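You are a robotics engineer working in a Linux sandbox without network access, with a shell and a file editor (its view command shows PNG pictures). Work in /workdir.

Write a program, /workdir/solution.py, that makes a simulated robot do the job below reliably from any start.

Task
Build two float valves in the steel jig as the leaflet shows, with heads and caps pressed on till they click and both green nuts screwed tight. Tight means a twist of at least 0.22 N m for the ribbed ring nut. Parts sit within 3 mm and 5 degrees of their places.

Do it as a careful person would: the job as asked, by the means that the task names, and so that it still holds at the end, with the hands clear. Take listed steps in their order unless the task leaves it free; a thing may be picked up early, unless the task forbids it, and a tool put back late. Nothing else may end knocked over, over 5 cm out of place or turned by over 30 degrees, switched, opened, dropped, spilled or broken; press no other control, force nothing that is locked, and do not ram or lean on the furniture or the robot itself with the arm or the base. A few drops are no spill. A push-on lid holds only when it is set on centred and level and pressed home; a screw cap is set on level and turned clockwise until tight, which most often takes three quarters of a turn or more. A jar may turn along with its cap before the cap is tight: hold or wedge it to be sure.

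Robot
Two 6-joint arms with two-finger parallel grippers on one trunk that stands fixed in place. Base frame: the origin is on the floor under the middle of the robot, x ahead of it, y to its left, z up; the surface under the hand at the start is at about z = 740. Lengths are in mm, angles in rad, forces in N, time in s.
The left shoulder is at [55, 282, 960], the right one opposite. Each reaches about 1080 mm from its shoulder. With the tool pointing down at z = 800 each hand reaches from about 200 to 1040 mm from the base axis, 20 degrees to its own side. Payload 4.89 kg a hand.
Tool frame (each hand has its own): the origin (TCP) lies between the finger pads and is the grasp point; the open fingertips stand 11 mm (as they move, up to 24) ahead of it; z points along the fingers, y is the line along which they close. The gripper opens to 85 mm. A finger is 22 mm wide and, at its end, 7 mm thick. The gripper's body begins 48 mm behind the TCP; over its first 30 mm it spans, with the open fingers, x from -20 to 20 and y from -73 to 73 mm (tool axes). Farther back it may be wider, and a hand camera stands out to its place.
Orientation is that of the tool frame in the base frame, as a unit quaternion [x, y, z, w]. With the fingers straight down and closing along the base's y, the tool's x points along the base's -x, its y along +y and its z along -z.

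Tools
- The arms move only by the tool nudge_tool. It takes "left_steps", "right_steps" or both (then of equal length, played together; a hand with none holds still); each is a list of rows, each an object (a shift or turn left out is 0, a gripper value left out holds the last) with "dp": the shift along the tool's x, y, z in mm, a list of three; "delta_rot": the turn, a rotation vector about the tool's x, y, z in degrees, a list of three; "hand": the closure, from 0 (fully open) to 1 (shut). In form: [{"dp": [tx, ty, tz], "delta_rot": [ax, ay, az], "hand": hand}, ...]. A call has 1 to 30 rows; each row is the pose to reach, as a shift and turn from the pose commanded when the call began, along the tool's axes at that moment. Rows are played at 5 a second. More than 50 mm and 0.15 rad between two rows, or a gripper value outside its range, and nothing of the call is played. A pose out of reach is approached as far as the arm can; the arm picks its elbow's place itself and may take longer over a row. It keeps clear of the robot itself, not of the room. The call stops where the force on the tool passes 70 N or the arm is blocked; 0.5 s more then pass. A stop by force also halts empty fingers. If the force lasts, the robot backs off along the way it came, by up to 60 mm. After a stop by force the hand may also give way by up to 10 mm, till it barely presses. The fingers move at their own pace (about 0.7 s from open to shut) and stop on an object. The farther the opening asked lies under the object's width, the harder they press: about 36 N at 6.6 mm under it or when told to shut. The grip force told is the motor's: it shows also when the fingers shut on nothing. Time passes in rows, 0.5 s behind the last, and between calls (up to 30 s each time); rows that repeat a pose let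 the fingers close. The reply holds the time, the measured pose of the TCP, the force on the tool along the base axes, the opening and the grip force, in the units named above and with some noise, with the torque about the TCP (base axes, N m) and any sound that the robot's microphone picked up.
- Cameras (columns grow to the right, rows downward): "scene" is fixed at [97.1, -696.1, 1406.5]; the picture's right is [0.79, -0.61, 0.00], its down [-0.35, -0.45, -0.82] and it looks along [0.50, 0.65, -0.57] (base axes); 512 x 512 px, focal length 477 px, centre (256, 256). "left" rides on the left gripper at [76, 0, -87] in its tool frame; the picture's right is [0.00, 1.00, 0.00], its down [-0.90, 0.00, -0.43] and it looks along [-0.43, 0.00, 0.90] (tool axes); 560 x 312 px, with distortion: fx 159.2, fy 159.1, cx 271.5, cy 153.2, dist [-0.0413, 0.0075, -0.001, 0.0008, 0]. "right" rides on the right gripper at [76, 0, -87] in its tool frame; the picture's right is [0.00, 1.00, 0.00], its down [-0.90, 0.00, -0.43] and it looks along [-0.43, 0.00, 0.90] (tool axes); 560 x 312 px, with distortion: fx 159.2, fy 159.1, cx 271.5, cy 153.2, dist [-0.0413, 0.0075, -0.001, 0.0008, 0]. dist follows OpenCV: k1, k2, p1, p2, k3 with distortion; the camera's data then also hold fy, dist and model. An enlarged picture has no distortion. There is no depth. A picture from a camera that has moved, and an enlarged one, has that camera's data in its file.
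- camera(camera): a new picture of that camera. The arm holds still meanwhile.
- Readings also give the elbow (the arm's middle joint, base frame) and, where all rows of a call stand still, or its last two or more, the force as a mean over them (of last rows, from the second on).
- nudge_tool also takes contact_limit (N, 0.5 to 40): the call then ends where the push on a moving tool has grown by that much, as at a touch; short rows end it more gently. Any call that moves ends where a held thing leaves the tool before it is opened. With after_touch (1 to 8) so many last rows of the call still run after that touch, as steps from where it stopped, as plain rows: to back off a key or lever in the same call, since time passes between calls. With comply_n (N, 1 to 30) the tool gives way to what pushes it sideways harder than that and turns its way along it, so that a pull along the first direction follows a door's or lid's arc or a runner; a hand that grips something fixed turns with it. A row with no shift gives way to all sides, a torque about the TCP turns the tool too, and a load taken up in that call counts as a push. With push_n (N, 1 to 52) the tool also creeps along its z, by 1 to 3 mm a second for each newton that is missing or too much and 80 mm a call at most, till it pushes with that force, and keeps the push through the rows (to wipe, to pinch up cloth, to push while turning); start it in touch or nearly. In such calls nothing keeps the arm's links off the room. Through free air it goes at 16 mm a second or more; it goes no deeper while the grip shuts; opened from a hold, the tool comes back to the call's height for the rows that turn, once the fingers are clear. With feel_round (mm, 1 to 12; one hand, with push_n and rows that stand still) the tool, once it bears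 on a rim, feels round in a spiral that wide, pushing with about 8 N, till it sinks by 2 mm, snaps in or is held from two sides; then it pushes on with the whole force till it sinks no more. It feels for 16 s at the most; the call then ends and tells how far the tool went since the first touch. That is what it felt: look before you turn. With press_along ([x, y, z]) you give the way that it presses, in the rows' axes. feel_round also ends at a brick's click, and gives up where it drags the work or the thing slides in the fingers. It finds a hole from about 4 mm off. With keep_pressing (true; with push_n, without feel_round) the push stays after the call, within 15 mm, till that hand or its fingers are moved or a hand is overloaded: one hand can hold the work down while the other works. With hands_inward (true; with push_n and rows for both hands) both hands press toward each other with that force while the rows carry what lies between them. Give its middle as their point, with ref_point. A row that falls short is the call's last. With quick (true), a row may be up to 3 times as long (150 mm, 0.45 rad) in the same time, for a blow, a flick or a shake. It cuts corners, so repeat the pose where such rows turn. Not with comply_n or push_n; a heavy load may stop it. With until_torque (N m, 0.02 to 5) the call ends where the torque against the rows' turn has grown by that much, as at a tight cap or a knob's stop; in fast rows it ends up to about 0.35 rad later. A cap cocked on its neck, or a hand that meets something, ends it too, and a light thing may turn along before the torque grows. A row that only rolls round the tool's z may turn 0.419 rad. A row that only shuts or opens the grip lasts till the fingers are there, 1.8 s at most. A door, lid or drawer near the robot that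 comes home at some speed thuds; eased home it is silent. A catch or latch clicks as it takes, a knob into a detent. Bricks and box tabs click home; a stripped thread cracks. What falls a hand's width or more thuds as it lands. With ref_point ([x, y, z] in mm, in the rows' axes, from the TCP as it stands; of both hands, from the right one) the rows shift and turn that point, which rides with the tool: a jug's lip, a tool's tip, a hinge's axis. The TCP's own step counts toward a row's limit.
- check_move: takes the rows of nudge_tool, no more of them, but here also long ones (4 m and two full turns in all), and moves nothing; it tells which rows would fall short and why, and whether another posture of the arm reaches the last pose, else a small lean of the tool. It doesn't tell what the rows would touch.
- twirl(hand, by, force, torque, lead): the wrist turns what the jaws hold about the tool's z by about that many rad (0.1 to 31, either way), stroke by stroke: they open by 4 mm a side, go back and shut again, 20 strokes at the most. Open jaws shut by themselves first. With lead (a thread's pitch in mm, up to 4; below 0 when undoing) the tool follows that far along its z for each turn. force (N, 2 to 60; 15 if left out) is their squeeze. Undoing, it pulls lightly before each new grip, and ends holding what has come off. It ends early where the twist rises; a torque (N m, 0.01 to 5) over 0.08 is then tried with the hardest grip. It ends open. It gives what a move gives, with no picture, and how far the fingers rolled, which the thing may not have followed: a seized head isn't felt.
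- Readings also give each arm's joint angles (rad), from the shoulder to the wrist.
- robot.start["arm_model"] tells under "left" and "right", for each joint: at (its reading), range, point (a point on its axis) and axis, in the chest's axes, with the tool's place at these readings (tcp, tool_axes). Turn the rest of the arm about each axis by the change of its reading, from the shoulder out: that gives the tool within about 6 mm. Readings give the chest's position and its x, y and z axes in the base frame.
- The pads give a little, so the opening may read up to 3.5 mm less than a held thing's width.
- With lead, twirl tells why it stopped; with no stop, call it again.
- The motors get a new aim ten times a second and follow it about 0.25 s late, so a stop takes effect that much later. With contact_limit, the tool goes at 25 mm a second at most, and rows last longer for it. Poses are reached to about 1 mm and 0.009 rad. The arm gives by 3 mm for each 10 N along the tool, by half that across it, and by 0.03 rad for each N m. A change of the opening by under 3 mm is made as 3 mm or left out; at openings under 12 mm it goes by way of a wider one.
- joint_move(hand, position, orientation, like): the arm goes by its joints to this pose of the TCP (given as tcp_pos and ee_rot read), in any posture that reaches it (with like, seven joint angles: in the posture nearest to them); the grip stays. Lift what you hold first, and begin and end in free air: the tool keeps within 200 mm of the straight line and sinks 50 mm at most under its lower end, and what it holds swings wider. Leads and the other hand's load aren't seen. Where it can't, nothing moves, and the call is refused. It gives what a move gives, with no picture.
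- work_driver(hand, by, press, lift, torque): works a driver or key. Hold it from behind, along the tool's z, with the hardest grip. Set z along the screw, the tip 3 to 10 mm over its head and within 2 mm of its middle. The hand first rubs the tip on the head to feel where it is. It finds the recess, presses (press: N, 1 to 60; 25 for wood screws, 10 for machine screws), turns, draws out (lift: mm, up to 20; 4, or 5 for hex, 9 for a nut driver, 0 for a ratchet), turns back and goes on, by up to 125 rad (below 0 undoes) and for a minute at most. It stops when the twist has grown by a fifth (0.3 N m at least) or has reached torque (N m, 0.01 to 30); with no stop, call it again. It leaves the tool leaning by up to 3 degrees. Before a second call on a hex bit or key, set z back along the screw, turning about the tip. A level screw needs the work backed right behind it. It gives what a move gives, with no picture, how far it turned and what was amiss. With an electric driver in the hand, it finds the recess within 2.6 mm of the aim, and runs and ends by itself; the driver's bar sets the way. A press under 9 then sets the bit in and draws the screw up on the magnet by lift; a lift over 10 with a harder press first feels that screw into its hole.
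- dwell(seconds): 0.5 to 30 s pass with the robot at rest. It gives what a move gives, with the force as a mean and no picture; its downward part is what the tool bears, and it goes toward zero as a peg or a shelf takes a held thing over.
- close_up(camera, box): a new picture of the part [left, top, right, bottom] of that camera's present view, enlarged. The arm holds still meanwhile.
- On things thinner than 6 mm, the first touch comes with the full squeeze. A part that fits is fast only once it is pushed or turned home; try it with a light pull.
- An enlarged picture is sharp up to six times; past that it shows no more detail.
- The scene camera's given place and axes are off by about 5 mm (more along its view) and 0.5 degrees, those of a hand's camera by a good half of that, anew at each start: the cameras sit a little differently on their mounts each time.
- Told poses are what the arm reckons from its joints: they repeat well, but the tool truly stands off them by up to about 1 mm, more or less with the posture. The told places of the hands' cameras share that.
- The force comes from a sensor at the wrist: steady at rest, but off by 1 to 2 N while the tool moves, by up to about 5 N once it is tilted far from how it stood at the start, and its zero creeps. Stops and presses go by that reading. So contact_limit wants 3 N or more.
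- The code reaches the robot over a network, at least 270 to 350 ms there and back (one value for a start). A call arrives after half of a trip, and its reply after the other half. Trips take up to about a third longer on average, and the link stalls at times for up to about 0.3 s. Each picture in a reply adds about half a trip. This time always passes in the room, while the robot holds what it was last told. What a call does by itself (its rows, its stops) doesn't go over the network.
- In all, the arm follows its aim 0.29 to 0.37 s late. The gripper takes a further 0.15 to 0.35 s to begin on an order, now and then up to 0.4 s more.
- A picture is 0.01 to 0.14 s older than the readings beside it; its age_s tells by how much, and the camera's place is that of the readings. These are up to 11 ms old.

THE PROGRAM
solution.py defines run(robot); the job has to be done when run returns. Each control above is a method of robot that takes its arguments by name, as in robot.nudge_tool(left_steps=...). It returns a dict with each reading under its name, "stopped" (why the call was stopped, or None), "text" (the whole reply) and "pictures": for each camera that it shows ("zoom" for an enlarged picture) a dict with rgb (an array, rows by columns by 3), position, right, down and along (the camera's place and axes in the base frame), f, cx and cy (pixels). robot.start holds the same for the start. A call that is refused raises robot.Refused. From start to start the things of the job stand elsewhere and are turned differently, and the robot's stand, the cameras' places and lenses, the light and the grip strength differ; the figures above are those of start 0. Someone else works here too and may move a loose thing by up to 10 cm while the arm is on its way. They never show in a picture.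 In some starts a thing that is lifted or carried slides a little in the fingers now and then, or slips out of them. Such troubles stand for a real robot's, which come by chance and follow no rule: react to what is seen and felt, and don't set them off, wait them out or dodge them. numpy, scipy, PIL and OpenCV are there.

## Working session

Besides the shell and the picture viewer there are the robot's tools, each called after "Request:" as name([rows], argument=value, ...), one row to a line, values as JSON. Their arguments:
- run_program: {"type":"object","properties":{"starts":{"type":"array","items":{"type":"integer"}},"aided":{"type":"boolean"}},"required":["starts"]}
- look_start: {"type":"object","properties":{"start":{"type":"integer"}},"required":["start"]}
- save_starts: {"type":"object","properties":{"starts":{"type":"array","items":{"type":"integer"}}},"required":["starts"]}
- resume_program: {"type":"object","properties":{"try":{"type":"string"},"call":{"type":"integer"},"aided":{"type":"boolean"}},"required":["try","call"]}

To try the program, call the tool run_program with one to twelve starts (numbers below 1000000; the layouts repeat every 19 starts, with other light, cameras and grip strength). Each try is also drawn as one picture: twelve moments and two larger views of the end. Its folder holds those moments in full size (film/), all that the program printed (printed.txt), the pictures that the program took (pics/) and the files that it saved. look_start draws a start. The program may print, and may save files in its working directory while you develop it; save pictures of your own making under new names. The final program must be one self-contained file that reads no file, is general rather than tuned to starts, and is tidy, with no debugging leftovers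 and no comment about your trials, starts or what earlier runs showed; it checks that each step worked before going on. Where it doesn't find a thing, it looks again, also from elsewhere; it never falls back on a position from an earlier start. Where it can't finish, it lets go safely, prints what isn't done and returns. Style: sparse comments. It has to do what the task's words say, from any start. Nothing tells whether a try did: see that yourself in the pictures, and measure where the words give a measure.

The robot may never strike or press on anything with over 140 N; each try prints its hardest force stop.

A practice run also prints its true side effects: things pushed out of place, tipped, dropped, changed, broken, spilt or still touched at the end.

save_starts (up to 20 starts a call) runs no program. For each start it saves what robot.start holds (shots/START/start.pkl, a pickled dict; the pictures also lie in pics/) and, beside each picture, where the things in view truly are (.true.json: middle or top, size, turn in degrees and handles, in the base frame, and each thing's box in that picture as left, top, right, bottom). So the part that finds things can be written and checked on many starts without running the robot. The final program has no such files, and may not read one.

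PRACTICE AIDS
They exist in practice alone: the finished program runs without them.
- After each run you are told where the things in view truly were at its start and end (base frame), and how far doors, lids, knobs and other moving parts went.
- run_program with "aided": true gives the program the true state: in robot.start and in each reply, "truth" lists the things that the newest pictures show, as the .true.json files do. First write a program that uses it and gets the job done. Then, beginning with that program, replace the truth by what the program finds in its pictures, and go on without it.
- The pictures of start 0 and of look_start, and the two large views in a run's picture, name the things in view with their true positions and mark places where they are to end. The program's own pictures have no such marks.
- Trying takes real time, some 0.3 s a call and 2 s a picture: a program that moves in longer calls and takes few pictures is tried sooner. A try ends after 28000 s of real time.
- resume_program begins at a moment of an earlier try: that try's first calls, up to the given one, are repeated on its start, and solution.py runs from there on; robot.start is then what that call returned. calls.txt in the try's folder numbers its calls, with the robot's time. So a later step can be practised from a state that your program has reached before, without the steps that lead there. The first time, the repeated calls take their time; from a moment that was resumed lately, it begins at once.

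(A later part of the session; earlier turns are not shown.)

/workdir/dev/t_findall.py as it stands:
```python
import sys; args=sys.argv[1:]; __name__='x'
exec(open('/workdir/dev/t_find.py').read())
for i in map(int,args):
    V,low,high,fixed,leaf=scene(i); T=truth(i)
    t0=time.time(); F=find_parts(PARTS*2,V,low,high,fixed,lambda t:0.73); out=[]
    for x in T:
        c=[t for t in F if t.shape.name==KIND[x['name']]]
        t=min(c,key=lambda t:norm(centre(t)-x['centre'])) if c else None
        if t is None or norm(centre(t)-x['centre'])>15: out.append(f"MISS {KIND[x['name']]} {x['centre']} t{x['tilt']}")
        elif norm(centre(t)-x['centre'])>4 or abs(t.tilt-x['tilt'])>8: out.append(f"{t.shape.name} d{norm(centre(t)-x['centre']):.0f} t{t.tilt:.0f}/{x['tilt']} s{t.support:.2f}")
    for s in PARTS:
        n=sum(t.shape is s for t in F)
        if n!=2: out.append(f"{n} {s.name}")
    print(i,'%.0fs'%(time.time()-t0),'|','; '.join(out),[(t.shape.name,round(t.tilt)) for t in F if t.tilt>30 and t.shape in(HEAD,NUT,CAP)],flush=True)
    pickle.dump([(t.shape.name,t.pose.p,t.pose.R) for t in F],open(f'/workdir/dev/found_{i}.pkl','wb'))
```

```bash
cd /workdir && cat src/60_job.py
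```

```text
STEREO = [(-20, 45, 0), (-20, -45, 0), (0, 0, 0), (25, 35, -10), (25, -35, -10), (0, 0, -40)]


class Picker(Bench):
    """Picks parts up, and passes them between the hands till one holds them by the top."""

    def __init__(self, robot):
        super().__init__(robot)
        self.failed = []

    def best_grip(self, hand, thing, room=None):
        def extra(grip, pose):
            cost = sum(40 for R in self.failed if norm(pose.R - R) < 0.8)
            if thing.shape is HEAD and grip.kind == "top":
                cost += 0.004 * wrap(yaw_of(grip.pose.R) - 90) ** 2
            return cost
        return (room or self.room(hand, thing)).best_grip(thing, extra)

    def grip_on(self, hand, thing):
        grip = self.best_grip(hand, thing)[0]
        if grip is None:
            raise Lost(f"there is no way to grip the {thing.shape.name}", thing.middle)
        return grip

    def locate(self, hand, thing):
        """Measures a part from near by, on the bench or in the other hand, and returns the views."""
        grip = self.best_grip(hand, thing)[0]
        if grip:
            above, opening = (thing.pose @ grip.pose).back(approach(thing, grip) + 10), grip.opening
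        else:
            above, opening = Pose(thing.middle + Z * (thing.shape.size + 80), DOWN), 60
        views, others = self.look_round(hand, thing, above, STEREO, 3, opening), self.near(hand, thing)
        if thing in self.loose:
            seen = find_again(thing, views, others)
        else:
            seen = fit(slide(thing.copy(), views, level_shifts(3.6), others), views, others, 2.5, (3, 3, 3, 3, 3, 4))
        note_fit("locate", seen, views, others)
        if min(seen.support, seen.latest) > 0.42:
            thing.pose = seen.pose
        elif thing in self.loose:
            self.forget(thing)
            raise Lost(f"the {thing.shape.name} has gone from its place", thing.middle)
        return views

    def take(self, hand, thing):
        """Looks at a part and closes the fingers on it."""
        views = self.locate(hand, thing)
        grip = self.grip_on(hand, thing)
        goal = thing.pose @ grip.pose
        note("grip", hand.side, thing.shape.name, grip.kind, grip.depth, grip.opening, goal.p, yaw_of(goal.R), angle(goal.axis, -Z))
        above = goal.back(approach(thing, grip))
        self.travel(hand, above, grip.opening)
        hand.settle(above)
        try:
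            if hand.feel(goal, 8, 10) and norm(hand.pose.p - goal.p) > 3.5:
                self.failed.append(goal.R)
                raise Lost(f"the fingers met something at the {thing.shape.name}", thing.middle)
            views, others = views + [hand.look(thing.middle, min(2 * thing.shape.size + 20, 110))], self.near(hand, thing)
            fit(thing, views, others, reach=1.5, freedom=(1, 1, 1, 1, 1, 2))
            note_fit("take", thing, views, others)
            if thing.latest < 0.25 and thing in self.loose:
                self.loose.remove(thing)
                raise Lost(f"the {thing.shape.name} has gone from between the fingers", thing.middle)
            if not hand.close_on(grip.width):
                self.failed.append(goal.R)
                raise Lost(f"the fingers didn't close on the {thing.shape.name}", thing.middle)
        except Lost:
            note("opening", hand.opening)
            hand.jaws(grip.opening)
            hand.move(above, step=20)
            raise
        hand.held, hand.grip, hand.width = Thing(thing.shape, centred(hand.pose.inv() @ thing.pose)), grip, hand.opening

    def lift(self, hand):
        """Draws a part straight back till it is free."""
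        room = self.room(hand)
        goals = [hand.aim.back(by) for by in range(45, 200, 15)]
        hand.move(next((goal for goal in goals if room.gap(goal, hand.opening, hand.held) > 8), goals[0]), step=15)

    def fetch(self, shape):
        """Picks up the handiest loose part of a shape, but first one that is perched on a valve."""
        if not any(thing.shape is shape for thing in self.loose):
            self.survey()
        options = []
        for thing in [thing for thing in self.loose if thing.shape is shape]:
            near, perched = self.hand_at(thing.middle), any(valve.is_under(thing) for valve in self.valves)
            for hand, more in ((near, 0), (self.other(near), 50)):
                options.append((not perched, self.best_grip(hand, thing)[1] + more, hand, thing))
                if options[-1][1] < np.inf:
                    break
        if not options:
            raise Trouble(f"no {shape.name} was found")
        _, _, hand, thing = min(options, key=lambda option: option[:2])
        self.park(self.other(hand))
        self.take(hand, thing)
        self.loose.remove(thing)
        self.lift(hand)
        return hand

    def feel_hold(self, hand):
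        """Finds how the part lies in the fingers now; it may have slid."""
        load = hand.load
        views = [hand.look(load.middle, 2 * load.shape.size + 25)]
        slide(load, views, np.outer(np.arange(-2, 14.1, 0.7), -Z))
        fit(load, views, reach=2.5, freedom=(0.6, 0.3, 4, 0.5, 2, 2), frame=hand.pose.R)
        note_fit("hold", load, views, [])
        note("in hand", hand.held.pose.p, (hand.pose.inv() @ load.pose).p, angle(load.pose.axis, hand.load.pose.axis))
        if load.support > 0.3:
            hand.held.pose = hand.pose.inv() @ load.pose

    def offer(self, giver):
        """The pose in which one hand shows its part so that the other can take it from above."""
        taker, room, held = self.other(giver), self.room(giver), giver.held
        turns = [turn(Z, -giver.sign * yaw) @ turn(Y, pitch - 90) @ DOWN @ turn(Z, roll)
                 for yaw in (25, 45, 5, 65) for pitch in (0, 15, 30, -15) for roll in (0, 180, 90, -90)]
        tilts = np.array([angle(R @ held.pose.axis, Z) for R in turns]).round(-1)
        best, least = None, np.inf
        for i in np.argsort(tilts, kind="stable"):
            for x, y, z in ((-125, 0, 130), (-125, 50, 160), (-150, 0, 190)):
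                pose = Pose(self.jig.p + [x, -giver.sign * y, z], turns[i])
                if least < 50 + 1.2 * tilts[i] or giver.chain.posture(pose.back(85)) is None:
                    continue
                q = giver.chain.posture(pose)
                if q is not None and min(room.gap(pose, giver.opening, held), room.arm_gap(q)) > 12:
                    shown = Room(taker, self.things() + [Thing(giver.body.shape, pose)], giver.chain.balls(q))
                    cost = self.best_grip(taker, Thing(held.shape, pose @ held.pose), shown)[1]
                    best, least = (pose, cost) if cost < least else (best, least)
                    break
        if best is None:
            raise Trouble(f"the {held.shape.name} can't be handed over")
        return best

    def hand_over(self, giver):
        taker = self.other(giver)
        self.park(taker)
        self.travel(giver, self.offer(giver))
        self.feel_hold(giver)
        thing = giver.load
        try:
            self.take(taker, thing)
        except Lost as trouble:
            raise Trouble(str(trouble)) from None
        giver.release(giver.grip.opening)
        giver.move(giver.aim.back(giver.grip.depth + thing.shape.radius + 35), step=15)
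        return taker

    def hold_by_top(self, shape):
        hand = next((hand for hand in self.hands if hand.held), None) or self.fetch(shape)
        for _ in range(3):
            if hand.grip.kind != "top":
                hand = self.hand_over(hand)
        if hand.grip.kind != "top":
            raise Trouble(f"the {shape.name} can't be turned upright")
        self.park(self.other(hand))
        return hand

    def set_down(self, hand):
        """Lays the held part on a free spot of the bench."""
        self.park(self.other(hand))
        room, axis = self.room(hand), DOWN @ hand.held.pose.axis
        R = swing(axis, {"top": Z, "side": unit(axis * [1, 1, 0]), "bottom": -Z}[hand.grip.kind]) @ DOWN
        for x, y in product((-180, -230), (150, 260, 40, 370)):
            low = Pose(self.jig.p + [x, hand.sign * y, 0], R)
            low = low.shifted(Z * (TABLE - lowest(low, hand.opening, hand.held)))
            if room.gap(low, 85, hand.held) > 20 and self.try_travel(hand, low.shifted(Z * 30)):
                hand.feel(low.shifted(-Z * 3), 5)
                self.loose.append(hand.load)
                hand.release(hand.grip.opening)
                hand.move(hand.aim.back(60), step=15)
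                return
        raise OutOfReach(f"there is no room to lay the {hand.held.shape.name} down")


# The height of each part's lower end in the finished valve, and the part that it goes onto.
SEATS = {TUBE: (757, SOCKET), COLLAR: (806, TUBE), GUARD: (830, TUBE), FLOAT: (833.5, TUBE), FILTER: (895, TUBE),
         HEAD: (909, TUBE), DIAPHRAGM: (952, HEAD), INSERT: (956, HEAD), NUT: (952, INSERT), CAP: (971, INSERT)}
# How far over its seat a part may come to rest before it is turned or pressed home.
SHORT = {TUBE: 10, HEAD: 14, NUT: 9, CAP: 13}
TIGHT = 0.35


class Job(Picker):
    """Builds the valves, step by step."""

    def spout_error(self, head):
        return wrap(head.yaw - heading(-self.jig.R[:, 1]))

    def upright(self, hand, point, yaw):
        """The tool's pose that stands the held part on a point."""
        R = swing(down(yaw) @ hand.held.pose.axis, Z) @ down(yaw)
        return Pose(point - R @ hand.held.pose.p, R)

    def choose_valve(self, hand):
        """The nearest valve that lacks the held part, and the tool's turn over it."""
        shape, room = hand.held.shape, self.room(hand)
        wish = -self.spout_error(Thing(HEAD, Pose([0, 0, 0], DOWN) @ hand.held.pose)) if shape is HEAD else 0
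        for valve in self.valves[::hand.sign]:
            for yaw in sorted(np.r_[wish, -120:121:30], key=lambda yaw: abs(wrap(yaw - wish))) if shape not in valve.parts else ():
                high, low = (self.upright(hand, valve.top + Z * z, yaw) for z in (25, 3))
                postures = [hand.chain.posture(pose) for pose in (high, low)]
                if all(q is not None and room.arm_gap(q) > 5 for q in postures) and room.gap(low, hand.grip.opening) > 3:
                    return valve, yaw
        raise OutOfReach(f"the {hand.side} hand can't bring the {shape.name} to its valve")

    def aim_at(self, hand, valve, yaw):
        """Measures the held part and its mate, and stops just over the valve."""
        mate = valve.parts[SEATS[hand.held.shape][1]]
        end = Thing(CAP, Pose(mate.top - Z * 12))
        shifts = [(-45, 25, 0), (-45, -25, 0), (-10, 50, 0), (-10, -50, 0), (0, 0, 0)]
        above = self.upright(hand, valve.top + Z * 25, yaw)
        for first, reach in ((0, 2.5), (2, 6)):
            views = self.look_round(hand, end if mate.shape is TUBE else mate, above, shifts[first:], 2)
            others = self.near(hand, mate)
            seen = fit(mate.copy(), views, others, reach, freedom=(1.5, 1.5, 0.2, 0.3, 0.3, 2))
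            note_fit("mate", seen, views, others)
            note("mate", mate.top, seen.top)
            if seen.support > 0.35:
                break
        else:
            raise Trouble(f"the {mate.shape.name} of the {valve.name} valve isn't at its place")
        mate.pose = seen.pose
        self.feel_hold(hand)
        hover = self.upright(hand, np.r_[mate.top[:2], valve.top[2] + 5], yaw)
        self.travel(hand, hover.shifted(Z * 15))
        hand.move(hover, step=15)
        hand.settle(hover)

    def set_on(self, hand, valve, yaw):
        """Lowers the held part onto a valve, as far as it goes lightly or the fingers can go."""
        shape, room = hand.held.shape, self.room(hand)
        for attempt in range(3):
            self.aim_at(hand, valve, yaw)
            hover, seat = hand.aim, SEATS[shape][0]
            drop = next(z for z in np.arange(-2, 99.0)
                        if room.gap(hover.shifted(Z * (seat + z - hand.load.pose.p[2])), hand.width + 4) > 1.2 or z > 90)
            goal = hover.shifted(Z * (seat + drop - hand.load.pose.p[2]))
            enough = seat + max(SHORT.get(shape, 0), drop + 3, 2.5)
            hand.feel(goal, 10, 4)
            if hand.load.pose.p[2] > enough and attempt:
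                hand.play([hand.aim] * 2, push_n=8, feel_round=4)
                hand.feel(Pose([*hand.aim.p[:2], goal.p[2]], hand.aim.R), 10, 4)
            note("set on", shape.name, valve.name, "bottom", hand.load.pose.p, "seat", seat, "drop", drop, hand.force)
            if hand.load.pose.p[2] <= enough and (shape is not TUBE or self.find_flats(hand)):
                return
            hand.move(Pose([*hand.aim.p[:2], hover.p[2] + 15], hand.aim.R), step=15)
        raise Trouble(f"the {shape.name} doesn't go onto the {valve.name} valve")

    def find_flats(self, hand):
        """Turns the tube under a light push till its hexagon sinks into the socket."""
        for _ in range(3):
            if hand.load.pose.p[2] > SEATS[TUBE][0] + 2.5:
                free = hand.force[2]
                hand.play([hand.aim.shifted(-Z * 2.5)] * 3)
                for _ in range(14):
                    note("flats", hand.load.pose.p[2], hand.force[2] - free)
                    if hand.force[2] - free < 3:
                        break
                    hand.play([hand.aim.turned(turn(Z, 5), hand.load.top)] * 2)
                else:
                    return False
                hand.feel(hand.aim.shifted(-Z * 10), 8, 2)
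        return hand.load.pose.p[2] <= SEATS[TUBE][0] + 2.5

    def press(self, hand, valve):
        """Presses the held part till it clicks, at need once more with the shut fingertips."""
        top = hand.load.top
        clicked = hand.press_till_click()
        self.let_go(hand, valve)
        if not clicked:
            hand.move(Pose(top + Z * (tip_ahead(0) + 6), hand.aim.R), opening=0, step=5)
            hand.feel(hand.aim.shifted(-Z * 20), 5, 2)
            clicked = hand.press_till_click()
            hand.move(hand.aim.shifted(Z * 60), step=15)
        return clicked

    def screw(self, hand, valve):
        """Screws the nut tight while the other hand keeps the head from turning; undoes it if it jams."""
        helper, head = self.other(hand), valve.parts[HEAD]
        hold = Pose([*head.top[:2], 926] - 7 * self.jig.R[:, 1], self.jig.R @ turn(Y, -80) @ DOWN).back(9.6)
        rolled, tight = 0, False
        self.travel(helper, hold.back(70), 70)
        helper.settle(hold.back(70))
        if not helper.feel(hold, 8, 10) and helper.close_on(56):
            hand.held = None
            while not tight and rolled < 40:
                by, tight = hand.twirl(12, TIGHT)
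                rolled += max(by, 1)
                note("twirl", by, tight, hand.pose.p, hand.torque * 100, helper.opening)
            tight = tight and rolled > 11
            if not tight:
                hand.twirl(-min(rolled + 4, 25), 1)
        helper.jaws(70)
        helper.move(hold.back(70), step=15)
        self.park(helper)
        self.let_go(hand, valve)
        return tight

    def let_go(self, hand, valve):
        """Opens as widely as there is room for, since even one pad can drag a part along, and rises."""
        room, width = self.room(hand), hand.grip.width
        least = min(room.gap(hand.pose, width + 4) - 0.3, 1.5)
        opening = next(width + more for more in (13, 10, 7, 4) if room.gap(hand.pose, width + more) > least)
        hand.release(max(hand.opening, opening))
        note("let go", hand.side, hand.pose.p, hand.opening - width, hand.force)
        hand.move(Pose([*hand.aim.p[:2], max(valve.top[2] + 50, hand.aim.p[2] + 45)], hand.aim.R), step=15)

    def fasten(self, hand, valve):
        """Makes the part fast in its own way, lets go of it and tells whether it holds."""
        if hand.held.shape in (HEAD, CAP):
            return self.press(hand, valve)
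        if hand.held.shape is NUT:
            return self.screw(hand, valve)
        self.let_go(hand, valve)
        return True

    def inspect(self, hand, valve, thing):
        """Looks for a loose part on a valve, moves it to where it is seen and tells whether that is its seat."""
        seat, mate = SEATS[thing.shape][0], valve.parts[SEATS[thing.shape][1]]
        above = Pose([*mate.top[:2], max(valve.top[2], thing.top[2]) + 55], DOWN)
        rises, views = np.outer(np.arange(0, max(thing.pose.p[2] - seat, 0) + 6), Z), []
        for shifts in (STEREO, STEREO[2:]):
            seated = thing.stood_on([*mate.top[:2], seat])
            views += self.look_round(hand, seated, above, shifts, 2, 60)
            others = [other for other in self.near(hand, seated) if other is not thing]
            free = fit(slide(seated.copy(), views, rises, others), views, others, 4, (3, 3, 4, 8, 8, 20))
            fit(seated, views, others, reach=2.5, freedom=(2, 2, 0.15, 0.3, 0.3, 10))
            note_fit("inspect", seated, views, others)
            note("inspect", thing.shape.name, valve.name, seated.pose.p - [*mate.top[:2], seat], seated.support, "free", free.middle - seated.middle, free.tilt, free.support)
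            if seated.support > max(0.35, free.support - 0.1) and norm(seated.top[:2] - mate.top[:2]) < 3.5:
                thing.pose = seated.stood_on([*seated.top[:2], seat]).pose
                return True
        if free.support < 0.4:
            self.loose.remove(thing)
            raise Lost(f"the {thing.shape.name} isn't on the {valve.name} valve", valve.top)
        thing.pose = free.pose
        return False

    def read_spout(self, hand, valve):
        """Measures how far a valve's spout is turned from its way."""
        head, views = valve.parts[HEAD], []
        for yaw in (90, 0, -90):
            above = Pose([*head.top[:2], valve.top[2] + 45], down(yaw))
            views += self.look_round(hand, head, above, [(15, 35, 0), (15, -35, 0)] + STEREO, 2, 62)
            others = self.near(hand, head)
            turns = [Thing(HEAD, Pose(head.pose.p, turn(Z, roll))) for roll in np.arange(0, 360, 4)]
            scores = np.array([plainness(guess, views, others, 0.45) for guess in turns])
            seen = fit(turns[scores.argmax()], views, others, reach=1.5, freedom=(1, 1, 0.3, 0.3, 0.3, 10))
            rival = scores[np.abs(wrap(4 * (np.arange(90) - scores.argmax()))) > 15].max()
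            note_fit("spout", seen, views, others)
            note("spout", valve.name, self.spout_error(seen), "lead", scores.max() - rival)
            if scores.max() > rival + 10:
                head.pose = seen.stood_on([*seen.top[:2], SEATS[HEAD][0]]).pose
                return self.spout_error(head)
        raise Trouble(f"the spout of the {valve.name} valve isn't seen")

    def aim_spout(self, valve):
        """Swivels a valve's head from above till its spout points to the right, as in the leaflet."""
        hand, knob = self.hand_at(valve.top), valve.parts.get(NUT, valve.parts[HEAD])
        grip = hand.grip = grips(knob.shape)[0]
        self.park(self.other(hand))
        for _ in range(5):
            error = self.read_spout(hand, valve)
            if abs(error) < 1.8:
                return
            point = np.r_[valve.parts[HEAD].top[:2], knob.pose.p[2] + grip.pose.p[2]]
            start = Pose(point, down(error / 2))
            self.travel(hand, start.back(50), grip.opening)
            hand.settle(start.back(50))
            if not hand.feel(start, 8, 10) and hand.close_on(grip.width):
                rows = hand.route([Pose(point, down(-error / 2))], 10, 4)[0]
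                hand.play(rows + rows[-1:] * 2, until_torque=0.2)
                note("swivel", error, hand.torque * 100, hand.force)
            self.let_go(hand, valve)
        raise Trouble(f"the spout of the {valve.name} valve doesn't stay in its direction")

    def add(self, shape):
        """Adds one part to a valve that lacks it."""
        hand = self.hold_by_top(shape)
        valve, yaw = self.choose_valve(hand)
        hand.sounds.clear()
        try:
            self.set_on(hand, valve, yaw)
            thing = hand.load
            fast = self.fasten(hand, valve)
        except Slipped as slip:
            if not valve.is_under(slip.thing):
                raise
            thing, fast = slip.thing, shape not in SHORT
            self.let_go(hand, valve)
        self.loose.append(thing)
        seated = self.inspect(hand, valve, thing)
        if not fast or not seated and shape not in (HEAD, NUT, CAP):
            raise Trouble(f"the {shape.name} doesn't sit right on the {valve.name} valve")
        self.loose.remove(thing)
        valve.parts[shape] = thing
        self.failed.clear()

    def persist(self, step, *arguments):
        """Does a step; after a trouble it looks round or takes a new hold, and tries again."""
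        trouble = None
        for attempt in range(6):
            note_state(self)
            try:
                for hand in self.hands:
                    if hand.held and attempt and attempt % 2 == 0:
                        self.set_down(hand)
                if isinstance(trouble, Lost):
                    self.search(trouble.place)
                return step(*arguments)
            except Trouble as error:
                note("TROUBLE", error)
                trouble = error
        raise trouble

    def build(self):
        if not self.jig:
            self.learn_jig()
            self.persist(self.survey)
        for shape in PARTS:
            while not all(shape in valve.parts for valve in self.valves):
                self.persist(self.add, shape)
            if shape in (HEAD, CAP):
                for valve in self.valves:
                    self.persist(self.aim_spout, valve)

    def clear_away(self):
        for hand in self.hands:
            if hand.held:
                self.set_down(hand)
        for hand in self.hands:
            self.park(hand)


def run(robot):
    job = Job(robot)
    try:
        job.build()
        print("Both valves are built.")
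    except Trouble as trouble:
        print(f"The job isn't done: {trouble}.")
        for valve in job.valves:
            lacking = [shape.name for shape in PARTS if shape not in valve.parts]
            print(f"The {valve.name} valve lacks: {', '.join(lacking) or 'no part'}.")
    try:
        if job.valves:
            job.persist(job.clear_away)
    except Trouble as trouble:
        print(f"The hands aren't clear: {trouble}.")
```

```bash
cd /workdir && cat src/50_plan.py src/55_bench.py
```

```text
# The width that the pads meet, the place on the part's axis, and how far the fingertips reach past it.
HOLDS = {
    TUBE: {"top": [(22, 170, 28)], "side": [(22, h, 9) for h in (100, 118, 82, 66)], "bottom": [(20.8, 0, 25)]},
    COLLAR: {"top": [(33.8, 24, 16)], "side": [(33.8, 12, 10)]},
    GUARD: {"top": [(57, 36, 18)], "side": [(57, 18, 12)], "bottom": [(57, 0, 18)]},
    FLOAT: {"top": [(48.6, 50, 16)], "side": [(48.6, 15, 12)], "bottom": [(48.6, 0, 16)]},
    FILTER: {"top": [(12.4, 44, 9)], "side": [(13.2, h, 5.5) for h in (17, 9, 1)], "bottom": [(13.2, 0, 16)]},
    HEAD: {"top": [(40, 52, 13)], "side": [(40, 50, 10), (42, 30, 10)], "bottom": [(29.8, 0, 12)]},
    DIAPHRAGM: {"top": [(11.5, 13.7, 8)], "side": [(31.8, 2, 8)], "bottom": [(31.8, 0, 5)]},
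    INSERT: {"top": [(22, 27, 16)], "side": [(37, 0, 10)], "bottom": [(37, 0, 10)]},
    NUT: {"top": [(49.4, 16, 13)], "side": [(49.4, 8, 12)], "bottom": [(49.4, 0, 12)]},
    CAP: {"top": [(28.8, 16, 12)], "side": [(28.8, 8, 9)], "bottom": [(28.8, 0, 12)]},
}
# The tool's lean from the part's axis, its roll, and what that costs.
STANCES = {
    "top": [(0, 0, 0)],
    "side": [(lean, roll, cost + roll / 3) for lean, cost in ((90, 100), (75, 103), (60, 120), (105, 120), (120, 145))
             for roll in (0, 180)],
    "bottom": [(180, 0, 220)],
}
Grip = namedtuple("Grip", "kind width depth pose cost opening")
CRUISE = JIG_TOP + 15


@lru_cache(maxsize=None)
def grips(shape):
    """All ways to hold a shape, each with the tool's pose in the shape's frame."""
    found = []
    for kind, holds in HOLDS[shape].items():
        for (rank, (width, height, full)), (lean, roll, cost) in product(enumerate(holds), STANCES[kind]):
            for depth, around in product((full, 0.68 * full), range(0, 360, 10 if kind == "side" else 6)):
                R = turn(Z, around) @ turn(Y, -lean) @ DOWN @ turn(Z, roll)
                pose = Pose(Z * height, R).back(tip_ahead(width) - depth)
                if shape is not HEAD or gripper(round(width + 4)).distance(pose.inv() @ shape.cloud[::3]).min() > 0:
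                    own = cost + 6 * rank + 18 * (depth < full)
                    found += [Grip(kind, width, depth, pose, own + more, width + slack) for slack, more in ((13, 0), (7, 12))]
    return found


def yaw_of(R):
    return heading(-(swing(R[:, 2], -Z) @ R)[:, 0])


def lowest(pose, opening, held=None):
    points = gripper(round(opening)).cloud
    points = np.vstack([points, held.cloud]) if held else points
    return (points @ pose.R[2]).min() + pose.p[2]


class Room:
    """What a hand has to keep clear of: things, and balls that cover the other arm."""
    FAR = 30

    def __init__(self, hand, things, balls):
        self.hand, self.balls = hand, balls
        self.tree = cKDTree(np.vstack([thing.cloud for thing in things]), balanced_tree=False, compact_nodes=False)

    def gap(self, pose, opening, held=None):
        """How near the gripper, and what it holds, come to anything."""
        body, back = gripper(round(opening)), pose.inv()
        near = back @ self.tree.data[self.tree.query_ball_point(pose @ [10, 0, -75], 115 + self.FAR)]
        gap = min(body.distance(near).min(initial=self.FAR), body.distance(back @ self.balls).min() - Chain.RADIUS)
        if held:
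            gap = min(gap, self.tree.query(pose @ held.cloud[::7], distance_upper_bound=self.FAR)[0].min())
        return gap

    def arm_gap(self, q):
        balls = self.hand.chain.balls(q)
        gaps = (self.tree.query(balls, distance_upper_bound=Chain.RADIUS + self.FAR)[0].min(), balls[:, 2].min() - MAT,
                norm(balls[:, None] - self.balls, axis=-1).min() - Chain.RADIUS)
        return min(gaps) - Chain.RADIUS

    def passable(self, goals, opening):
        """Whether the way through the goals is free; it may be narrow only over its ends."""
        hand, q = self.hand, self.hand.q
        try:
            poses = [pose for leg in hand.route(goals, 20) for pose in leg]
        except OutOfReach:
            return False
        ends = [(end.p[:2], min(self.gap(end, opening, hand.held) - 1.5, 6)) for end in (hand.aim, goals[-1])]
        for pose in poses:
            margin = min(18, *(gap + 0.25 * norm(pose.p[:2] - place) for place, gap in ends))
            q = hand.chain.solve(pose, q)
            if q is None or self.gap(pose, opening, hand.held) < margin or self.arm_gap(q) < 5:
                return False
        return True

    def way(self, goal, opening, middle):
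        """The first free way to a pose, or None."""
        for vias in detours(self.hand.aim, goal, middle, lambda pose: lowest(pose, opening, self.hand.held)):
            goals = [via for via, last in zip(vias, [self.hand.aim] + vias) if not same(via, last) and not same(via, goal)]
            if self.passable(goals + [goal], opening):
                return goals + [goal]
        return None

    def best_grip(self, thing, extra=lambda grip, pose: 0):
        """The cheapest grip on a thing that the hand can reach from above, with its whole cost."""
        floor = MAT if thing.cloud[:, 2].min() > MAT - 2.5 else TABLE
        options = []
        for grip in grips(thing.shape):
            if -thing.pose.R[2] @ grip.pose.axis > np.cos(np.radians(55)):
                pose = thing.pose @ grip.pose
                cost = grip.cost + 0.02 * angle(pose.axis, -Z) ** 2 + 0.06 * abs(yaw_of(pose.R)) + extra(grip, pose)
                options.append((cost, grip, pose))
        best, least = None, np.inf
        for cost, grip, pose in sorted(options, key=lambda option: option[0]):
            if cost >= least:
                break
            tips = min(lowest(pose, opening) for opening in (grip.width, grip.opening))
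            gap = self.gap(pose, grip.opening)
            cost += 4 * max(MAT + 1 - tips, 0) + 6 * max(9 - gap, 0)
            if tips < floor + 0.3 or gap < 1 or cost >= least:
                continue
            above = [pose.back(by) for by in (15, 30, 50, approach(thing, grip))]
            cost += 8 * max(min(gap, 9) - min(self.gap(step, grip.opening) for step in above), 0)
            postures = [self.hand.chain.posture(step) for step in (pose, above[-1].back(15))] if cost < least else [None]
            if all(q is not None and self.arm_gap(q) > 8 for q in postures):
                best, least = grip, cost
        return best, least


def approach(thing, grip):
    """How far back from a grip the fingertips are well clear of the thing."""
    if grip.kind == "side":
        return grip.depth + thing.shape.radius + 30
    return tip_ahead(grip.opening) - (grip.pose.inv() @ thing.shape.cloud)[:, 2].min() + 30


def centred(pose):
    """A part's pose in the tool after the pads have pushed its axis into the plane between them."""
    return Pose(pose.p * [1, 0, 1], swing(pose.axis, unit(pose.axis * [1, 0, 1])) @ pose.R)


def same(a, b):
    return norm(a.p - b.p) < 1 and norm(a.R - b.R) < 0.01


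def detours(start, goal, middle, bottom):
    """Ways between two poses: straight; up, across and down; nearer to the middle; and then at random."""
    if min(bottom(start), bottom(goal)) > CRUISE or norm(goal.p - start.p) < 110:
        yield []
    base = max(end.p[2] + CRUISE - bottom(end) for end in (start, goal))
    for pull in (0, 0.3, 0.6):
        for z in np.arange(max(base, min(start.p[2], goal.p[2])), 1190, 35):
            a, b = (Pose([*end.p[:2] + pull * (middle - end.p)[:2], z if pull else max(z, end.p[2])], end.R)
                    for end in (start, goal))
            yield from ([a, b], [a, Pose(b.p, a.R), b], [a, Pose(a.p, b.R), b])
    rng = np.random.default_rng(0)
    for spread in np.linspace(30, 130, 200):
        a, b = (end.shifted(rng.normal(0, spread, 3) + Z * spread / 2) for end in (start, goal))
        c = Pose(middle + rng.normal(0, spread, 3), down(yaw_of(goal.R)))
        vias = [a, c, b] if rng.random() < 0.5 else [a, b]
        if min(via.p[2] for via in vias) > base:
            yield vias


# How far ahead of the jig and to each side of it the cameras look, and the rating that a find needs.
SURVEYS = [((-60, 80, 220), (110, 270, 430), 0.73), ((-200, 0, 150), (0, 190, 350, 520), 0.62)]


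class Valve:
    def __init__(self, name, socket):
        self.name, self.parts = name, {SOCKET: socket}

    @property
    def top(self):
        """The point on the valve's axis at the height of its highest part."""
        return max((part.top for part in self.parts.values()), key=lambda point: point[2])

    def is_under(self, thing):
        return norm((thing.middle - self.top)[:2]) < 25 and thing.top[2] > JIG_TOP


class Bench:
    """Knows where things are, and moves the hands among them."""

    def __init__(self, robot):
        self.hands = [Hand(robot, "left"), Hand(robot, "right")]
        self.jig = self.leaflet = None
        self.fixed, self.loose, self.valves, self.vacant = [], [], [], []
        self.surveys = cycle(SURVEYS)

    def other(self, hand):
        return self.hands[hand is self.hands[0]]

    def hand_at(self, place):
        return self.hands[int(place[1] < self.jig.p[1])]

    def things(self):
        return self.fixed + self.loose + [part for valve in self.valves for part in valve.parts.values()]

    def near(self, hand, thing):
        """What may hide a thing from a hand's camera."""
        return thing.neighbours(self.things() + [self.other(hand).body])

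    def room(self, hand, but=None):
        other = self.other(hand)
        bodies = [other.body] + ([other.load] if other.held and not but else [])
        return Room(hand, [thing for thing in self.things() if thing is not but] + bodies, other.chain.balls(other.q))

    def home(self, hand):
        return Pose(self.jig.p + [-70, hand.sign * 330, 250], DOWN)

    def travel(self, hand, goal, opening=None):
        middle = self.jig.p + [-50, hand.sign * 150, 250]
        goals = self.room(hand).way(goal, max(hand.opening, opening or 0), middle)
        if not goals:
            raise OutOfReach(f"the {hand.side} arm has no free way to {goal.p.round()}")
        note("way", hand.side, [g.p.round() for g in goals])
        hand.move(*goals, opening=opening)

    def try_travel(self, hand, goal, opening=None):
        if hand.chain.posture(goal) is None or self.room(hand).gap(goal, max(hand.opening, opening or 0), hand.held) < 8:
            return False
        try:
            self.travel(hand, goal, opening)
        except OutOfReach:
            return False
        return True

    def park(self, hand):
        if norm(hand.aim.p - self.home(hand).p) > 20:
            self.travel(hand, self.home(hand))

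    def look_round(self, hand, thing, pose, shifts, count, opening=None):
        """Views of a thing from the first few places round a pose that are free."""
        views = []
        for shift in shifts:
            if len(views) < count and self.try_travel(hand, pose @ Pose(shift), opening):
                views.append(hand.look(thing.middle, 2 * thing.shape.size + 30))
        if not views:
            raise OutOfReach(f"the {hand.side} hand can't get to look at the {thing.shape.name}")
        return views

    def learn_jig(self):
        """Finds the jig with each hand, and from it how the cameras sit."""
        for hand in self.hands[::-1]:
            other = self.other(hand)
            other.move(Pose([560, other.sign * 380, 1080], DOWN))
            for x, y in ((660, 0), (560, 0), (660, 150), (560, -150), (760, 100)):
                hand.move(Pose([x, hand.sign * (40 + y) - 35, 1060], DOWN))
                view = hand.snap([130, 20, 420, 180])
                hand.balance = view.white_balance()
                jig = find_jig(view)
                if jig and self.calibrate(hand, jig):
                    break
            else:
                raise Trouble("the jig was not found")
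        self.fixed = [Thing(PLATE, self.jig @ Pose([-60, 0, PLATE_TOP - JIG_TOP]))]
        self.valves = [Valve(hand.side, Thing(SOCKET, self.jig @ pose)) for hand, (_, pose) in zip(self.hands, SOCKETS.members)]

    def calibrate(self, hand, jig):
        views = []
        for R, aside, distance in ((DOWN, -70, 260), (DOWN, 240, 240), (turn(X, -25 * hand.sign) @ DOWN, 0, 200),
                                   (turn(Y, -25) @ DOWN, 0, 175), (down(90), 0, 150), (DOWN, 0, 150), (down(-90), 0, 150)):
            pose = Pose(jig.p + Y * hand.sign * aside, R).back(distance)
            if hand.reaches(pose):
                hand.move(pose)
                views += [hand.look(jig @ [0, y, 0], 80) for y in (60, -60)]
        hand.mount = MOUNT
        sockets = calibrate(hand, views, jig) if len(views) >= 6 else None
        note("calibrated", hand.side, len(views), sockets and (sockets.pose.p, sockets.support), hand.mount.p - MOUNT.p)
        if not sockets or sockets.support < 0.3:
            return False
        self.jig = self.jig or Pose([*sockets.pose.p[:2], JIG_TOP], sockets.pose.R)
        hand.align(self.jig.p - sockets.pose.p)
        return True

    def sweep(self, hand, spots):
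        """Wide views from above these spots; the hand leans to see those that it can't get over."""
        views = []
        self.park(self.other(hand))
        for x, y in spots:
            for lean, z in ((0, 1010), (0, 1050), (15, 1010), (30, 990), (40, 960)):
                if self.try_travel(hand, Pose([x - 5.5 * lean, y, z], turn(Y, -lean) @ DOWN), 85):
                    views.append(hand.snap([135, 22, 409, 175]))
                    break
        return views

    def survey(self):
        """Looks over the whole bench, each time from other places."""
        views, (rows, columns, rating) = [], next(self.surveys)
        for hand in self.hands:
            spots = [self.jig.p[:2] + [x, hand.sign * y] for i, x in enumerate(rows) for y in columns[::(-1) ** i]]
            views += self.sweep(hand, spots)
        low, high = self.jig.p[:2] + [min(rows) - 160, -max(columns) - 210], self.jig.p[:2] + [400, max(columns) + 210]
        low = np.r_[low, TABLE]
        first = self.leaflet is None
        if first:
            self.leaflet = find_leaflet(views, low, high)
            if self.leaflet is None:
                raise Trouble("the leaflet was not found")
            self.fixed.insert(0, self.leaflet)
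        self.update(views, low, high, rating)
        if first:
            self.fixed += find_holders(views, low, high, self.loose)

    def search(self, place):
        """Looks again at the bench round a place."""
        hand = self.hand_at(place)
        if hand.held:
            hand = self.other(hand)
        spots = [place[:2] + [x, y] for x, y in ((-60, -110), (-60, 110), (0, 0), (70, 110), (70, -110))]
        self.update(self.sweep(hand, spots), np.r_[place[:2] - 170, TABLE], place[:2] + 170)

    def missing(self):
        known = self.things() + [hand.held for hand in self.hands if hand.held]
        return [shape for shape in PARTS for _ in range(2 - sum(thing.shape is shape for thing in known))]

    def forget(self, thing):
        """Notes that a close look didn't show a loose part at its place."""
        self.loose.remove(thing)
        self.vacant.append(thing)

    def update(self, views, low, high, rating=0.73):
        """Forgets the loose parts in a box that are no longer there, and looks for all that are missing."""
        def enough(thing):
            return rating + 0.1 * sum(old.shape is thing.shape and norm(old.middle - thing.middle) < 20 for old in self.vacant)
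        for thing in list(self.loose):
            seen = [view for view in views_of_thing(thing, views) if view.shows(thing.middle, 10)]
            if len(seen) > 1 and (low[:2] < thing.middle[:2]).all() and (thing.middle[:2] < high).all():
                fit(thing, seen, thing.neighbours(self.things()), reach=2.5, freedom=(3, 3, 1, 5, 5, 5))
                if thing.support < 0.45:
                    note("gone", thing.shape.name, thing.middle, thing.support)
                    self.loose.remove(thing)
        if self.missing() and views:
            known = [thing for thing in self.things() if thing.shape not in HOLDERS]
            found = find_parts(self.missing(), views, low, high, known, enough)
            note("found", [(t.shape.name, t.middle.round(), round(t.tilt), round(t.support, 2)) for t in found])
            self.loose += found
```

```bash
cd /workdir && cat dev/raw.py dev/lg.sh dev/sum.sh dev/devlog.py; cat dev/findall.sh; nproc; free -g
```

```text
import numpy as np
from scipy.spatial.transform import Rotation as Ro
np.set_printoptions(precision=1, suppress=True, linewidth=200)
DOWN = np.diag([-1., 1, -1])
def rot(ax, d): return Ro.from_euler(ax, d, degrees=True).as_matrix()
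class Raw:
    def __init__(s, robot, side, axis):
        s.robot, s.side, s.axis = robot, side, axis
        s.take(robot.start); s.sync()
    def take(s, r):
        s.r = r; s.pos = np.array(r[s.side + '_tcp_pos']); s.rot = Ro.from_quat(r[s.side + '_ee_rot']).as_matrix(); s.F = np.array(r[s.side + '_wrist_force'])
    def sync(s): s.p, s.R = s.pos, s.rot
    def say(s, tag=''):
        r = s.r; print(tag, s.pos, 'lean', np.degrees(s.rot[:2, 2]), 'F', s.F, 'T', np.array(r[s.side + '_wrist_torque']) * 100, 'open', r[s.side + '_opening'], (r.get('stopped') or '')[:18], r.get('heard') or '')
    def truth(s, tag=''):
        T = s.robot.camera(camera='scene')['truth']
        T = T if isinstance(T, list) else [t for v in T.values() for t in v]
        print('   ', tag, [(t['name'].split()[-1], round(t['centre'][0] - s.axis[0]), round(t['centre'][1] - s.axis[1]), t['tilt']) for t in T if np.hypot(*(np.array(t['centre'][:2]) - s.axis)) < 15 and t['name'].split()[-1] in ('tube', 'nut', 'cap', 'insert')])
    def go(s, p, R=None, w=None, step=12, **k):
        R = s.R if R is None else R
        dp, rv = s.R.T @ (np.array(p) - s.p), Ro.from_matrix(s.R.T @ R).as_rotvec(degrees=True)
        n = int(max(np.linalg.norm(dp) / step, np.linalg.norm(rv) / 8)) + 1
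        rows = [{'dp': (dp * t).tolist(), 'delta_rot': (rv * t).tolist(), **({} if w is None else {'hand': 1 - w / 85})} for t in list(np.arange(1, n + 1) / n) + [1]]
        s.p, s.R = np.array(p, float), R
        s.take(s.robot.nudge_tool(**{s.side + '_steps': rows}, **k))
        if s.r['stopped']: s.sync()
        return s
awk -F'[][ ]' -v a=$2 -v b=$3 '$2>=a && $2<=b' /workdir/runs/$1/log.txt | grep -v "STATE\|rated$4" | sed 's/array//g; s/  */ /g' | cut -c1-${W:-190}
for d in /workdir/runs/$1_start*; do echo "== $(basename $d): $(tr '\n' ' ' < $d/printed.txt | cut -c1-200)"; grep "TROUBLE\|END\|BLOCKED\|SHORT\|Error\|thud\|crack" $d/log.txt | sed 's/array//g; s/  */ /g' | cut -c1-${W:-150}; done


import pickle, sys, time, traceback, os
np.set_printoptions(precision=1, suppress=True, linewidth=250, legacy='1.25')
_LOG = open('log.txt', 'w', buffering=1)
_FITS, _VIEWS, _N = [], [], dict(calls=0, clock=0)
_SHAPES = {s.name: s for s in (*PARTS, SOCKET)} | {'plate': PLATE, 'leaflet': LEAFLET, 'sockets': SOCKETS} | {f'holder{i}': s for i, s in enumerate(HOLDERS)}
def _pack(t):
    name = next((k for k, s in _SHAPES.items() if s is t.shape), None)
    return (name or 'gripper%d' % round(2 * t.shape.centres[0][1] - 7), t.pose.p, t.pose.R)
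def _unpack(t):
    return Thing(_SHAPES[t[0]], Pose(t[1], t[2]))
def note(*words):
    print(f"[{_N['calls']} {_N['clock']:.0f}s]", *(round(float(w), 2) if isinstance(w, (float, np.floating)) else w for w in words), file=_LOG)
def note_view(view, picture):
    view.index = len(_VIEWS)
    _VIEWS.append(dict(call=_N['calls'], side=view.hand.side, opening=view.opening, shift=view.hand.shift, hand=view.hand,
                       pic={k: v for k, v in picture.items() if k != 'rgb'}))
def note_fit(tag, thing, views, others):
    note('  fit', len(_FITS), tag, thing.shape.name, thing.middle, 'tilt', thing.tilt, 'support', thing.support, 'latest', thing.latest)
    _FITS.append(dict(tag=tag, thing=_pack(thing), views=[v.index for v in views], others=[_pack(o) for o in others], support=thing.support))
def note_reply(hand, reply):
    _N['clock'], _N['text'] = reply['clock'], reply.get('text', '')
    if reply.get('stopped') or reply.get('heard'):
        note('    reply', hand.side, hand.pose.p, 'F', hand.force, 'open', hand.opening, (reply['stopped'] or '')[:110], reply.get('heard') or '')
def note_short(hand, off, stopped):
    if not stopped:
        note('    SHORT', hand.side, off.p, np.degrees(rotvec(off.R)), 'F', hand.force, 'q', hand.q * 10, '|', _N['text'].split('clock')[0][:400].replace('\n', ' '))
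def note_state(job):
    hands = [dict(mount=(h.mount.p, h.mount.R), balance=h.balance, bias=h.bias, shift=h.shift, aim=(h.aim.p, h.aim.R), width=h.width,
                  held=h.held and _pack(h.held), grip=h.grip and tuple(h.grip._replace(pose=(h.grip.pose.p, h.grip.pose.R)))) for h in job.hands]
    state = dict(hands=hands, jig=(job.jig.p, job.jig.R), fixed=[_pack(t) for t in job.fixed], loose=[_pack(t) for t in job.loose],
                 valves=[(v.name, [_pack(t) for t in v.parts.values()]) for v in job.valves], start=_N['start'])
    note('STATE')
    _N.setdefault('states', {})[_N['calls']] = state
class _Counted:
    def __init__(self, robot):
        self._robot, self.Refused, self.start = robot, robot.Refused, robot.start
    def __getattr__(self, name):
        def call(**kw):
            reply = getattr(self._robot, name)(**kw)
            _N['calls'] += 1
            return reply
        return call
def _restore(job, state):
    for h, s in zip(job.hands, state['hands']):
        h.mount, h.balance, h.bias, h.shift, h.width = Pose(*s['mount']), s['balance'], s['bias'], s['shift'], s['width']
        h.read(h.robot.start)
        h.aim = Pose(*s['aim'])
        h.held = s['held'] and _unpack(s['held'])
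        h.grip = s['grip'] and Grip(*s['grip'])._replace(pose=Pose(*s['grip'][3]))
    job.jig, job.fixed, job.loose = Pose(*state['jig']), [_unpack(t) for t in state['fixed']], [_unpack(t) for t in state['loose']]
    job.leaflet = job.fixed[0]
    for name, parts in state['valves']:
        parts = [_unpack(t) for t in parts]
        job.valves.append(Valve(name, parts[0]))
        job.valves[-1].parts = {t.shape: t for t in parts}
_run = run
def run(robot):
    robot = _Counted(robot)
    keys = ('arm_model', 'chest position', 'chest axes', 'pictures')
    if RESUME:
        state = pickle.loads(RESUME[0])
        robot.start = dict(robot.start, **state['start'])
        _N['calls'] = RESUME[1]
        init = Job.__init__
        def restored(self, robot):
            init(self, robot)
            _restore(self, state)
        Job.__init__ = restored
    _N['start'] = {k: robot.start[k] for k in keys}
    _N['start']['pictures'] = {s: {k: v for k, v in p.items() if k != 'rgb'} for s, p in robot.start['pictures'].items()}
    t0, t1 = time.process_time(), time.time()
    try:
        _run(robot)
    except Exception as e:
        note(traceback.format_exc())
        print('ERR', repr(e))
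    finally:
        import resource; note('END cpu', time.process_time() - t0, 'real', time.time() - t1, 'MB', resource.getrusage(resource.RUSAGE_SELF).ru_maxrss // 1024)
        for v in _VIEWS:
            hand = v.pop('hand')
            v.update(mount=(hand.mount.p, hand.mount.R), balance=hand.balance)
        pickle.dump(dict(fits=_FITS, views=_VIEWS, states=_N.get('states')), open('log.pkl', 'wb'))
cd /workdir; export OMP_NUM_THREADS=1 OPENBLAS_NUM_THREADS=1
python dev/t_findall.py 0 1 2 3 4 5 6 7 8 9 > /tmp/o1 2>&1 &
python dev/t_findall.py 10 11 12 13 14 15 16 17 18 > /tmp/o2 2>&1; wait; cat /tmp/o1 /tmp/o2
2
               total        used        free      shared  buff/cache   available
Mem:               3           0           3           0           0           3
Swap:              0           0           0
```

```bash
cd /workdir && bash dev/lg.sh 036_start54 500 625 "\| way " | cut -c1-220 | head -120
```

```text
[503 869s] fit 60 hold head [ 524.4 -118.7 930.7] tilt 90.61 support 0.49 latest 0.49
[503 869s] in hand [47.3 -0. 25.7] [47.8 -0.6 25.9] 1.14
[509 878s] fit 61 locate head [ 525.4 -119. 930.9] tilt 90.76 support 0.66 latest 0.61
[509 878s] grip right head side 10 55 [ 524. -120.2 941.4] 40.94 29.24
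[513 885s] fit 62 take head [ 525.4 -119. 930.9] tilt 90.77 support 0.67 latest 0.65
[519 899s] fit 63 hold head [547.8 -39.7 955.1] tilt 30.29 support 0.54 latest 0.54
[519 899s] in hand [26. -0. -1.9] [26.9 -0.2 -1.5] 0.35
[525 908s] fit 64 locate head [548.7 -39.5 955.1] tilt 29.62 support 0.69 latest 0.68
[525 908s] grip left head top 13 53 [566. -37.6 985.8] 81.76 29.62
[532 919s] fit 65 take head [548.7 -39.5 955.1] tilt 29.54 support 0.69 latest 0.69
[540 935s] fit 66 mate tube [661. -30.4 841.8] tilt 0.05 support 0.74 latest 0.74
[540 935s] mate [660.9 -30.5 926.9] [661. -30.5 926.8]
[541 935s] fit 67 hold head [712.6 -23.7 988.9] tilt 0.26 support 0.77 latest 0.77
[541 935s] in hand [-0.2 -0. 61. ] [-0.5 -0. 61.2] 0.12
[548 948s] reply left [661.1 -30.5 974.6] F [-0.1 1. -0.2] open 40.3 stopped in row 10 (left hand): the force on the tool changed by as much as was asked; the commanded pose now l 
[548 948s] set on head left bottom [661. -30.4 913.4] seat 909 drop -2.0 [-0.1 1. -0.2]
[549 950s] press 1.5 [661.2 -30.5 974.6] [-0.4 1.1 2.6]
[550 951s] press 3.0 [661.1 -30.5 974.6] [-0.7 1.3 6.3]
[551 952s] press 4.5 [661.1 -30.5 974.6] [-0.9 1.5 8.3]
[552 954s] press 6.0 [661.2 -30.5 974.6] [-1.2 1.3 10.3]
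[553 955s] press 7.5 [661.3 -30.6 974.3] [-1.5 1.8 13.3]
[554 956s] press 9.0 [661.7 -30.6 974. ] [-1. 1.7 15. ]
[555 958s] press 10.5 [661.7 -30.6 973.6] [-1.2 1.5 16.8]
[556 959s] press 12.0 [661.7 -30.7 973.5] [-1.4 1.4 19. ]
[557 961s] press 13.5 [661. -30.3 971.1] [-1.2 1.4 19.9]
[558 962s] press 15.0 [661.4 -30.5 971.1] [-1.6 1.8 21.7]
[559 963s] press 16.5 [661.2 -30.5 971.1] [-1.6 2.4 25.2]
[560 965s] press 18.0 [661.9 -30.9 971.2] [-2.2 2. 27.4]
[561 966s] press 19.5 [661.4 -30.7 971.2] [-1.8 2.4 31. ]
[562 967s] press 21.0 [661.1 -31. 971.1] [-1.5 3.1 33. ]
[563 969s] press 22.5 [662.2 -31.1 971. ] [-2.2 3.1 34.7]
[564 970s] press 24.0 [662.2 -31.4 971. ] [-1.9 3.8 38.3]
[565 972s] press 25.5 [661.9 -30.9 970.9] [-2.3 2.5 39.6]
[566 973s] press 27.0 [662.1 -31.4 970.8] [-2.3 3.8 43.4]
[568 976s] let go left [661.3 -30.4 970.9] 13.1 [0.3 0.7 0.2]
[572 985s] press 1.5 [661. -31.2 977. ] [-0.8 1.2 6.5]
[573 986s] press 3.0 [661.2 -31.3 976.9] [-0.7 1.1 8.1]
[574 988s] press 4.5 [661.2 -31.2 976.9] [-1. 1.5 11.8]
[575 989s] press 6.0 [661.3 -31.1 976.8] [-0.8 1.6 13.7]
[576 990s] press 7.5 [660.9 -30.8 976.7] [-0.8 1.6 17.5]
[577 992s] press 9.0 [661.3 -31.2 976.8] [-1.1 1.5 19.7]
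[578 993s] press 10.5 [661. -31. 976.8] [-1.3 1.7 23.3]
[579 994s] press 12.0 [661.6 -31.4 976.8] [-1.6 1.9 25.1]
[580 996s] press 13.5 [661.4 -31.2 976.8] [-2. 2. 29.3]
[581 997s] press 15.0 [661.3 -31.1 976.8] [-2.1 1.9 30.9]
[582 998s] press 16.5 [661.2 -31.1 976.8] [-2.4 2.4 35. ]
[583 1000s] press 18.0 [661.2 -31.1 976.7] [-2.5 2.4 37. ]
[584 1001s] press 19.5 [661.3 -31.2 976.7] [-2.9 2.3 40.5]
[585 1003s] press 21.0 [661.6 -31.3 976.7] [-2.6 2.6 42.4]
[586 1004s] press 22.5 [662. -31.5 976.8] [-3. 2.5 44.4]
[592 1012s] fit 68 inspect head [660.3 -30.2 935. ] tilt 0.37 support 0.67 latest 0.66
[592 1012s] inspect head left [-0.6 0.2 -0. ] 0.67 free [ 0.2 -0.2 -0.1] 1.82 0.73
[592 1012s] TROUBLE the head doesn't sit right on the left valve
[598 1020s] fit 69 locate head [660.4 -30.1 935.4] tilt 1.86 support 0.73 latest 0.71
[598 1020s] grip left head top 13 53 [659.6 -29.3 970.7] -0.19 1.86
[605 1031s] fit 70 take head [660.4 -30.2 935.5] tilt 1.87 support 0.72 latest 0.69
[611 1040s] fit 71 mate tube [661.8 -30.6 841.8] tilt 0.1 support 0.12 latest 0.12
[611 1040s] mate [661. -30.5 926.8] [661.9 -30.6 926.8]
[615 1045s] fit 72 mate tube [661. -30.4 841.8] tilt 0.03 support 0.09 latest 0.11
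[615 1045s] mate [661. -30.5 926.8] [661. -30.4 926.8]
[615 1045s] TROUBLE the tube of the left valve isn't at its place
[616 1049s] reply left [481.6 59.5 830.4] F [ 0.3 1.4 -0.1] open 41.2 snap
[625 1062s] fit 73 locate head [482.3 45.6 766. ] tilt 0.0 support 0.26 latest 0.32
[625 1062s] TROUBLE the head has gone from its place
```

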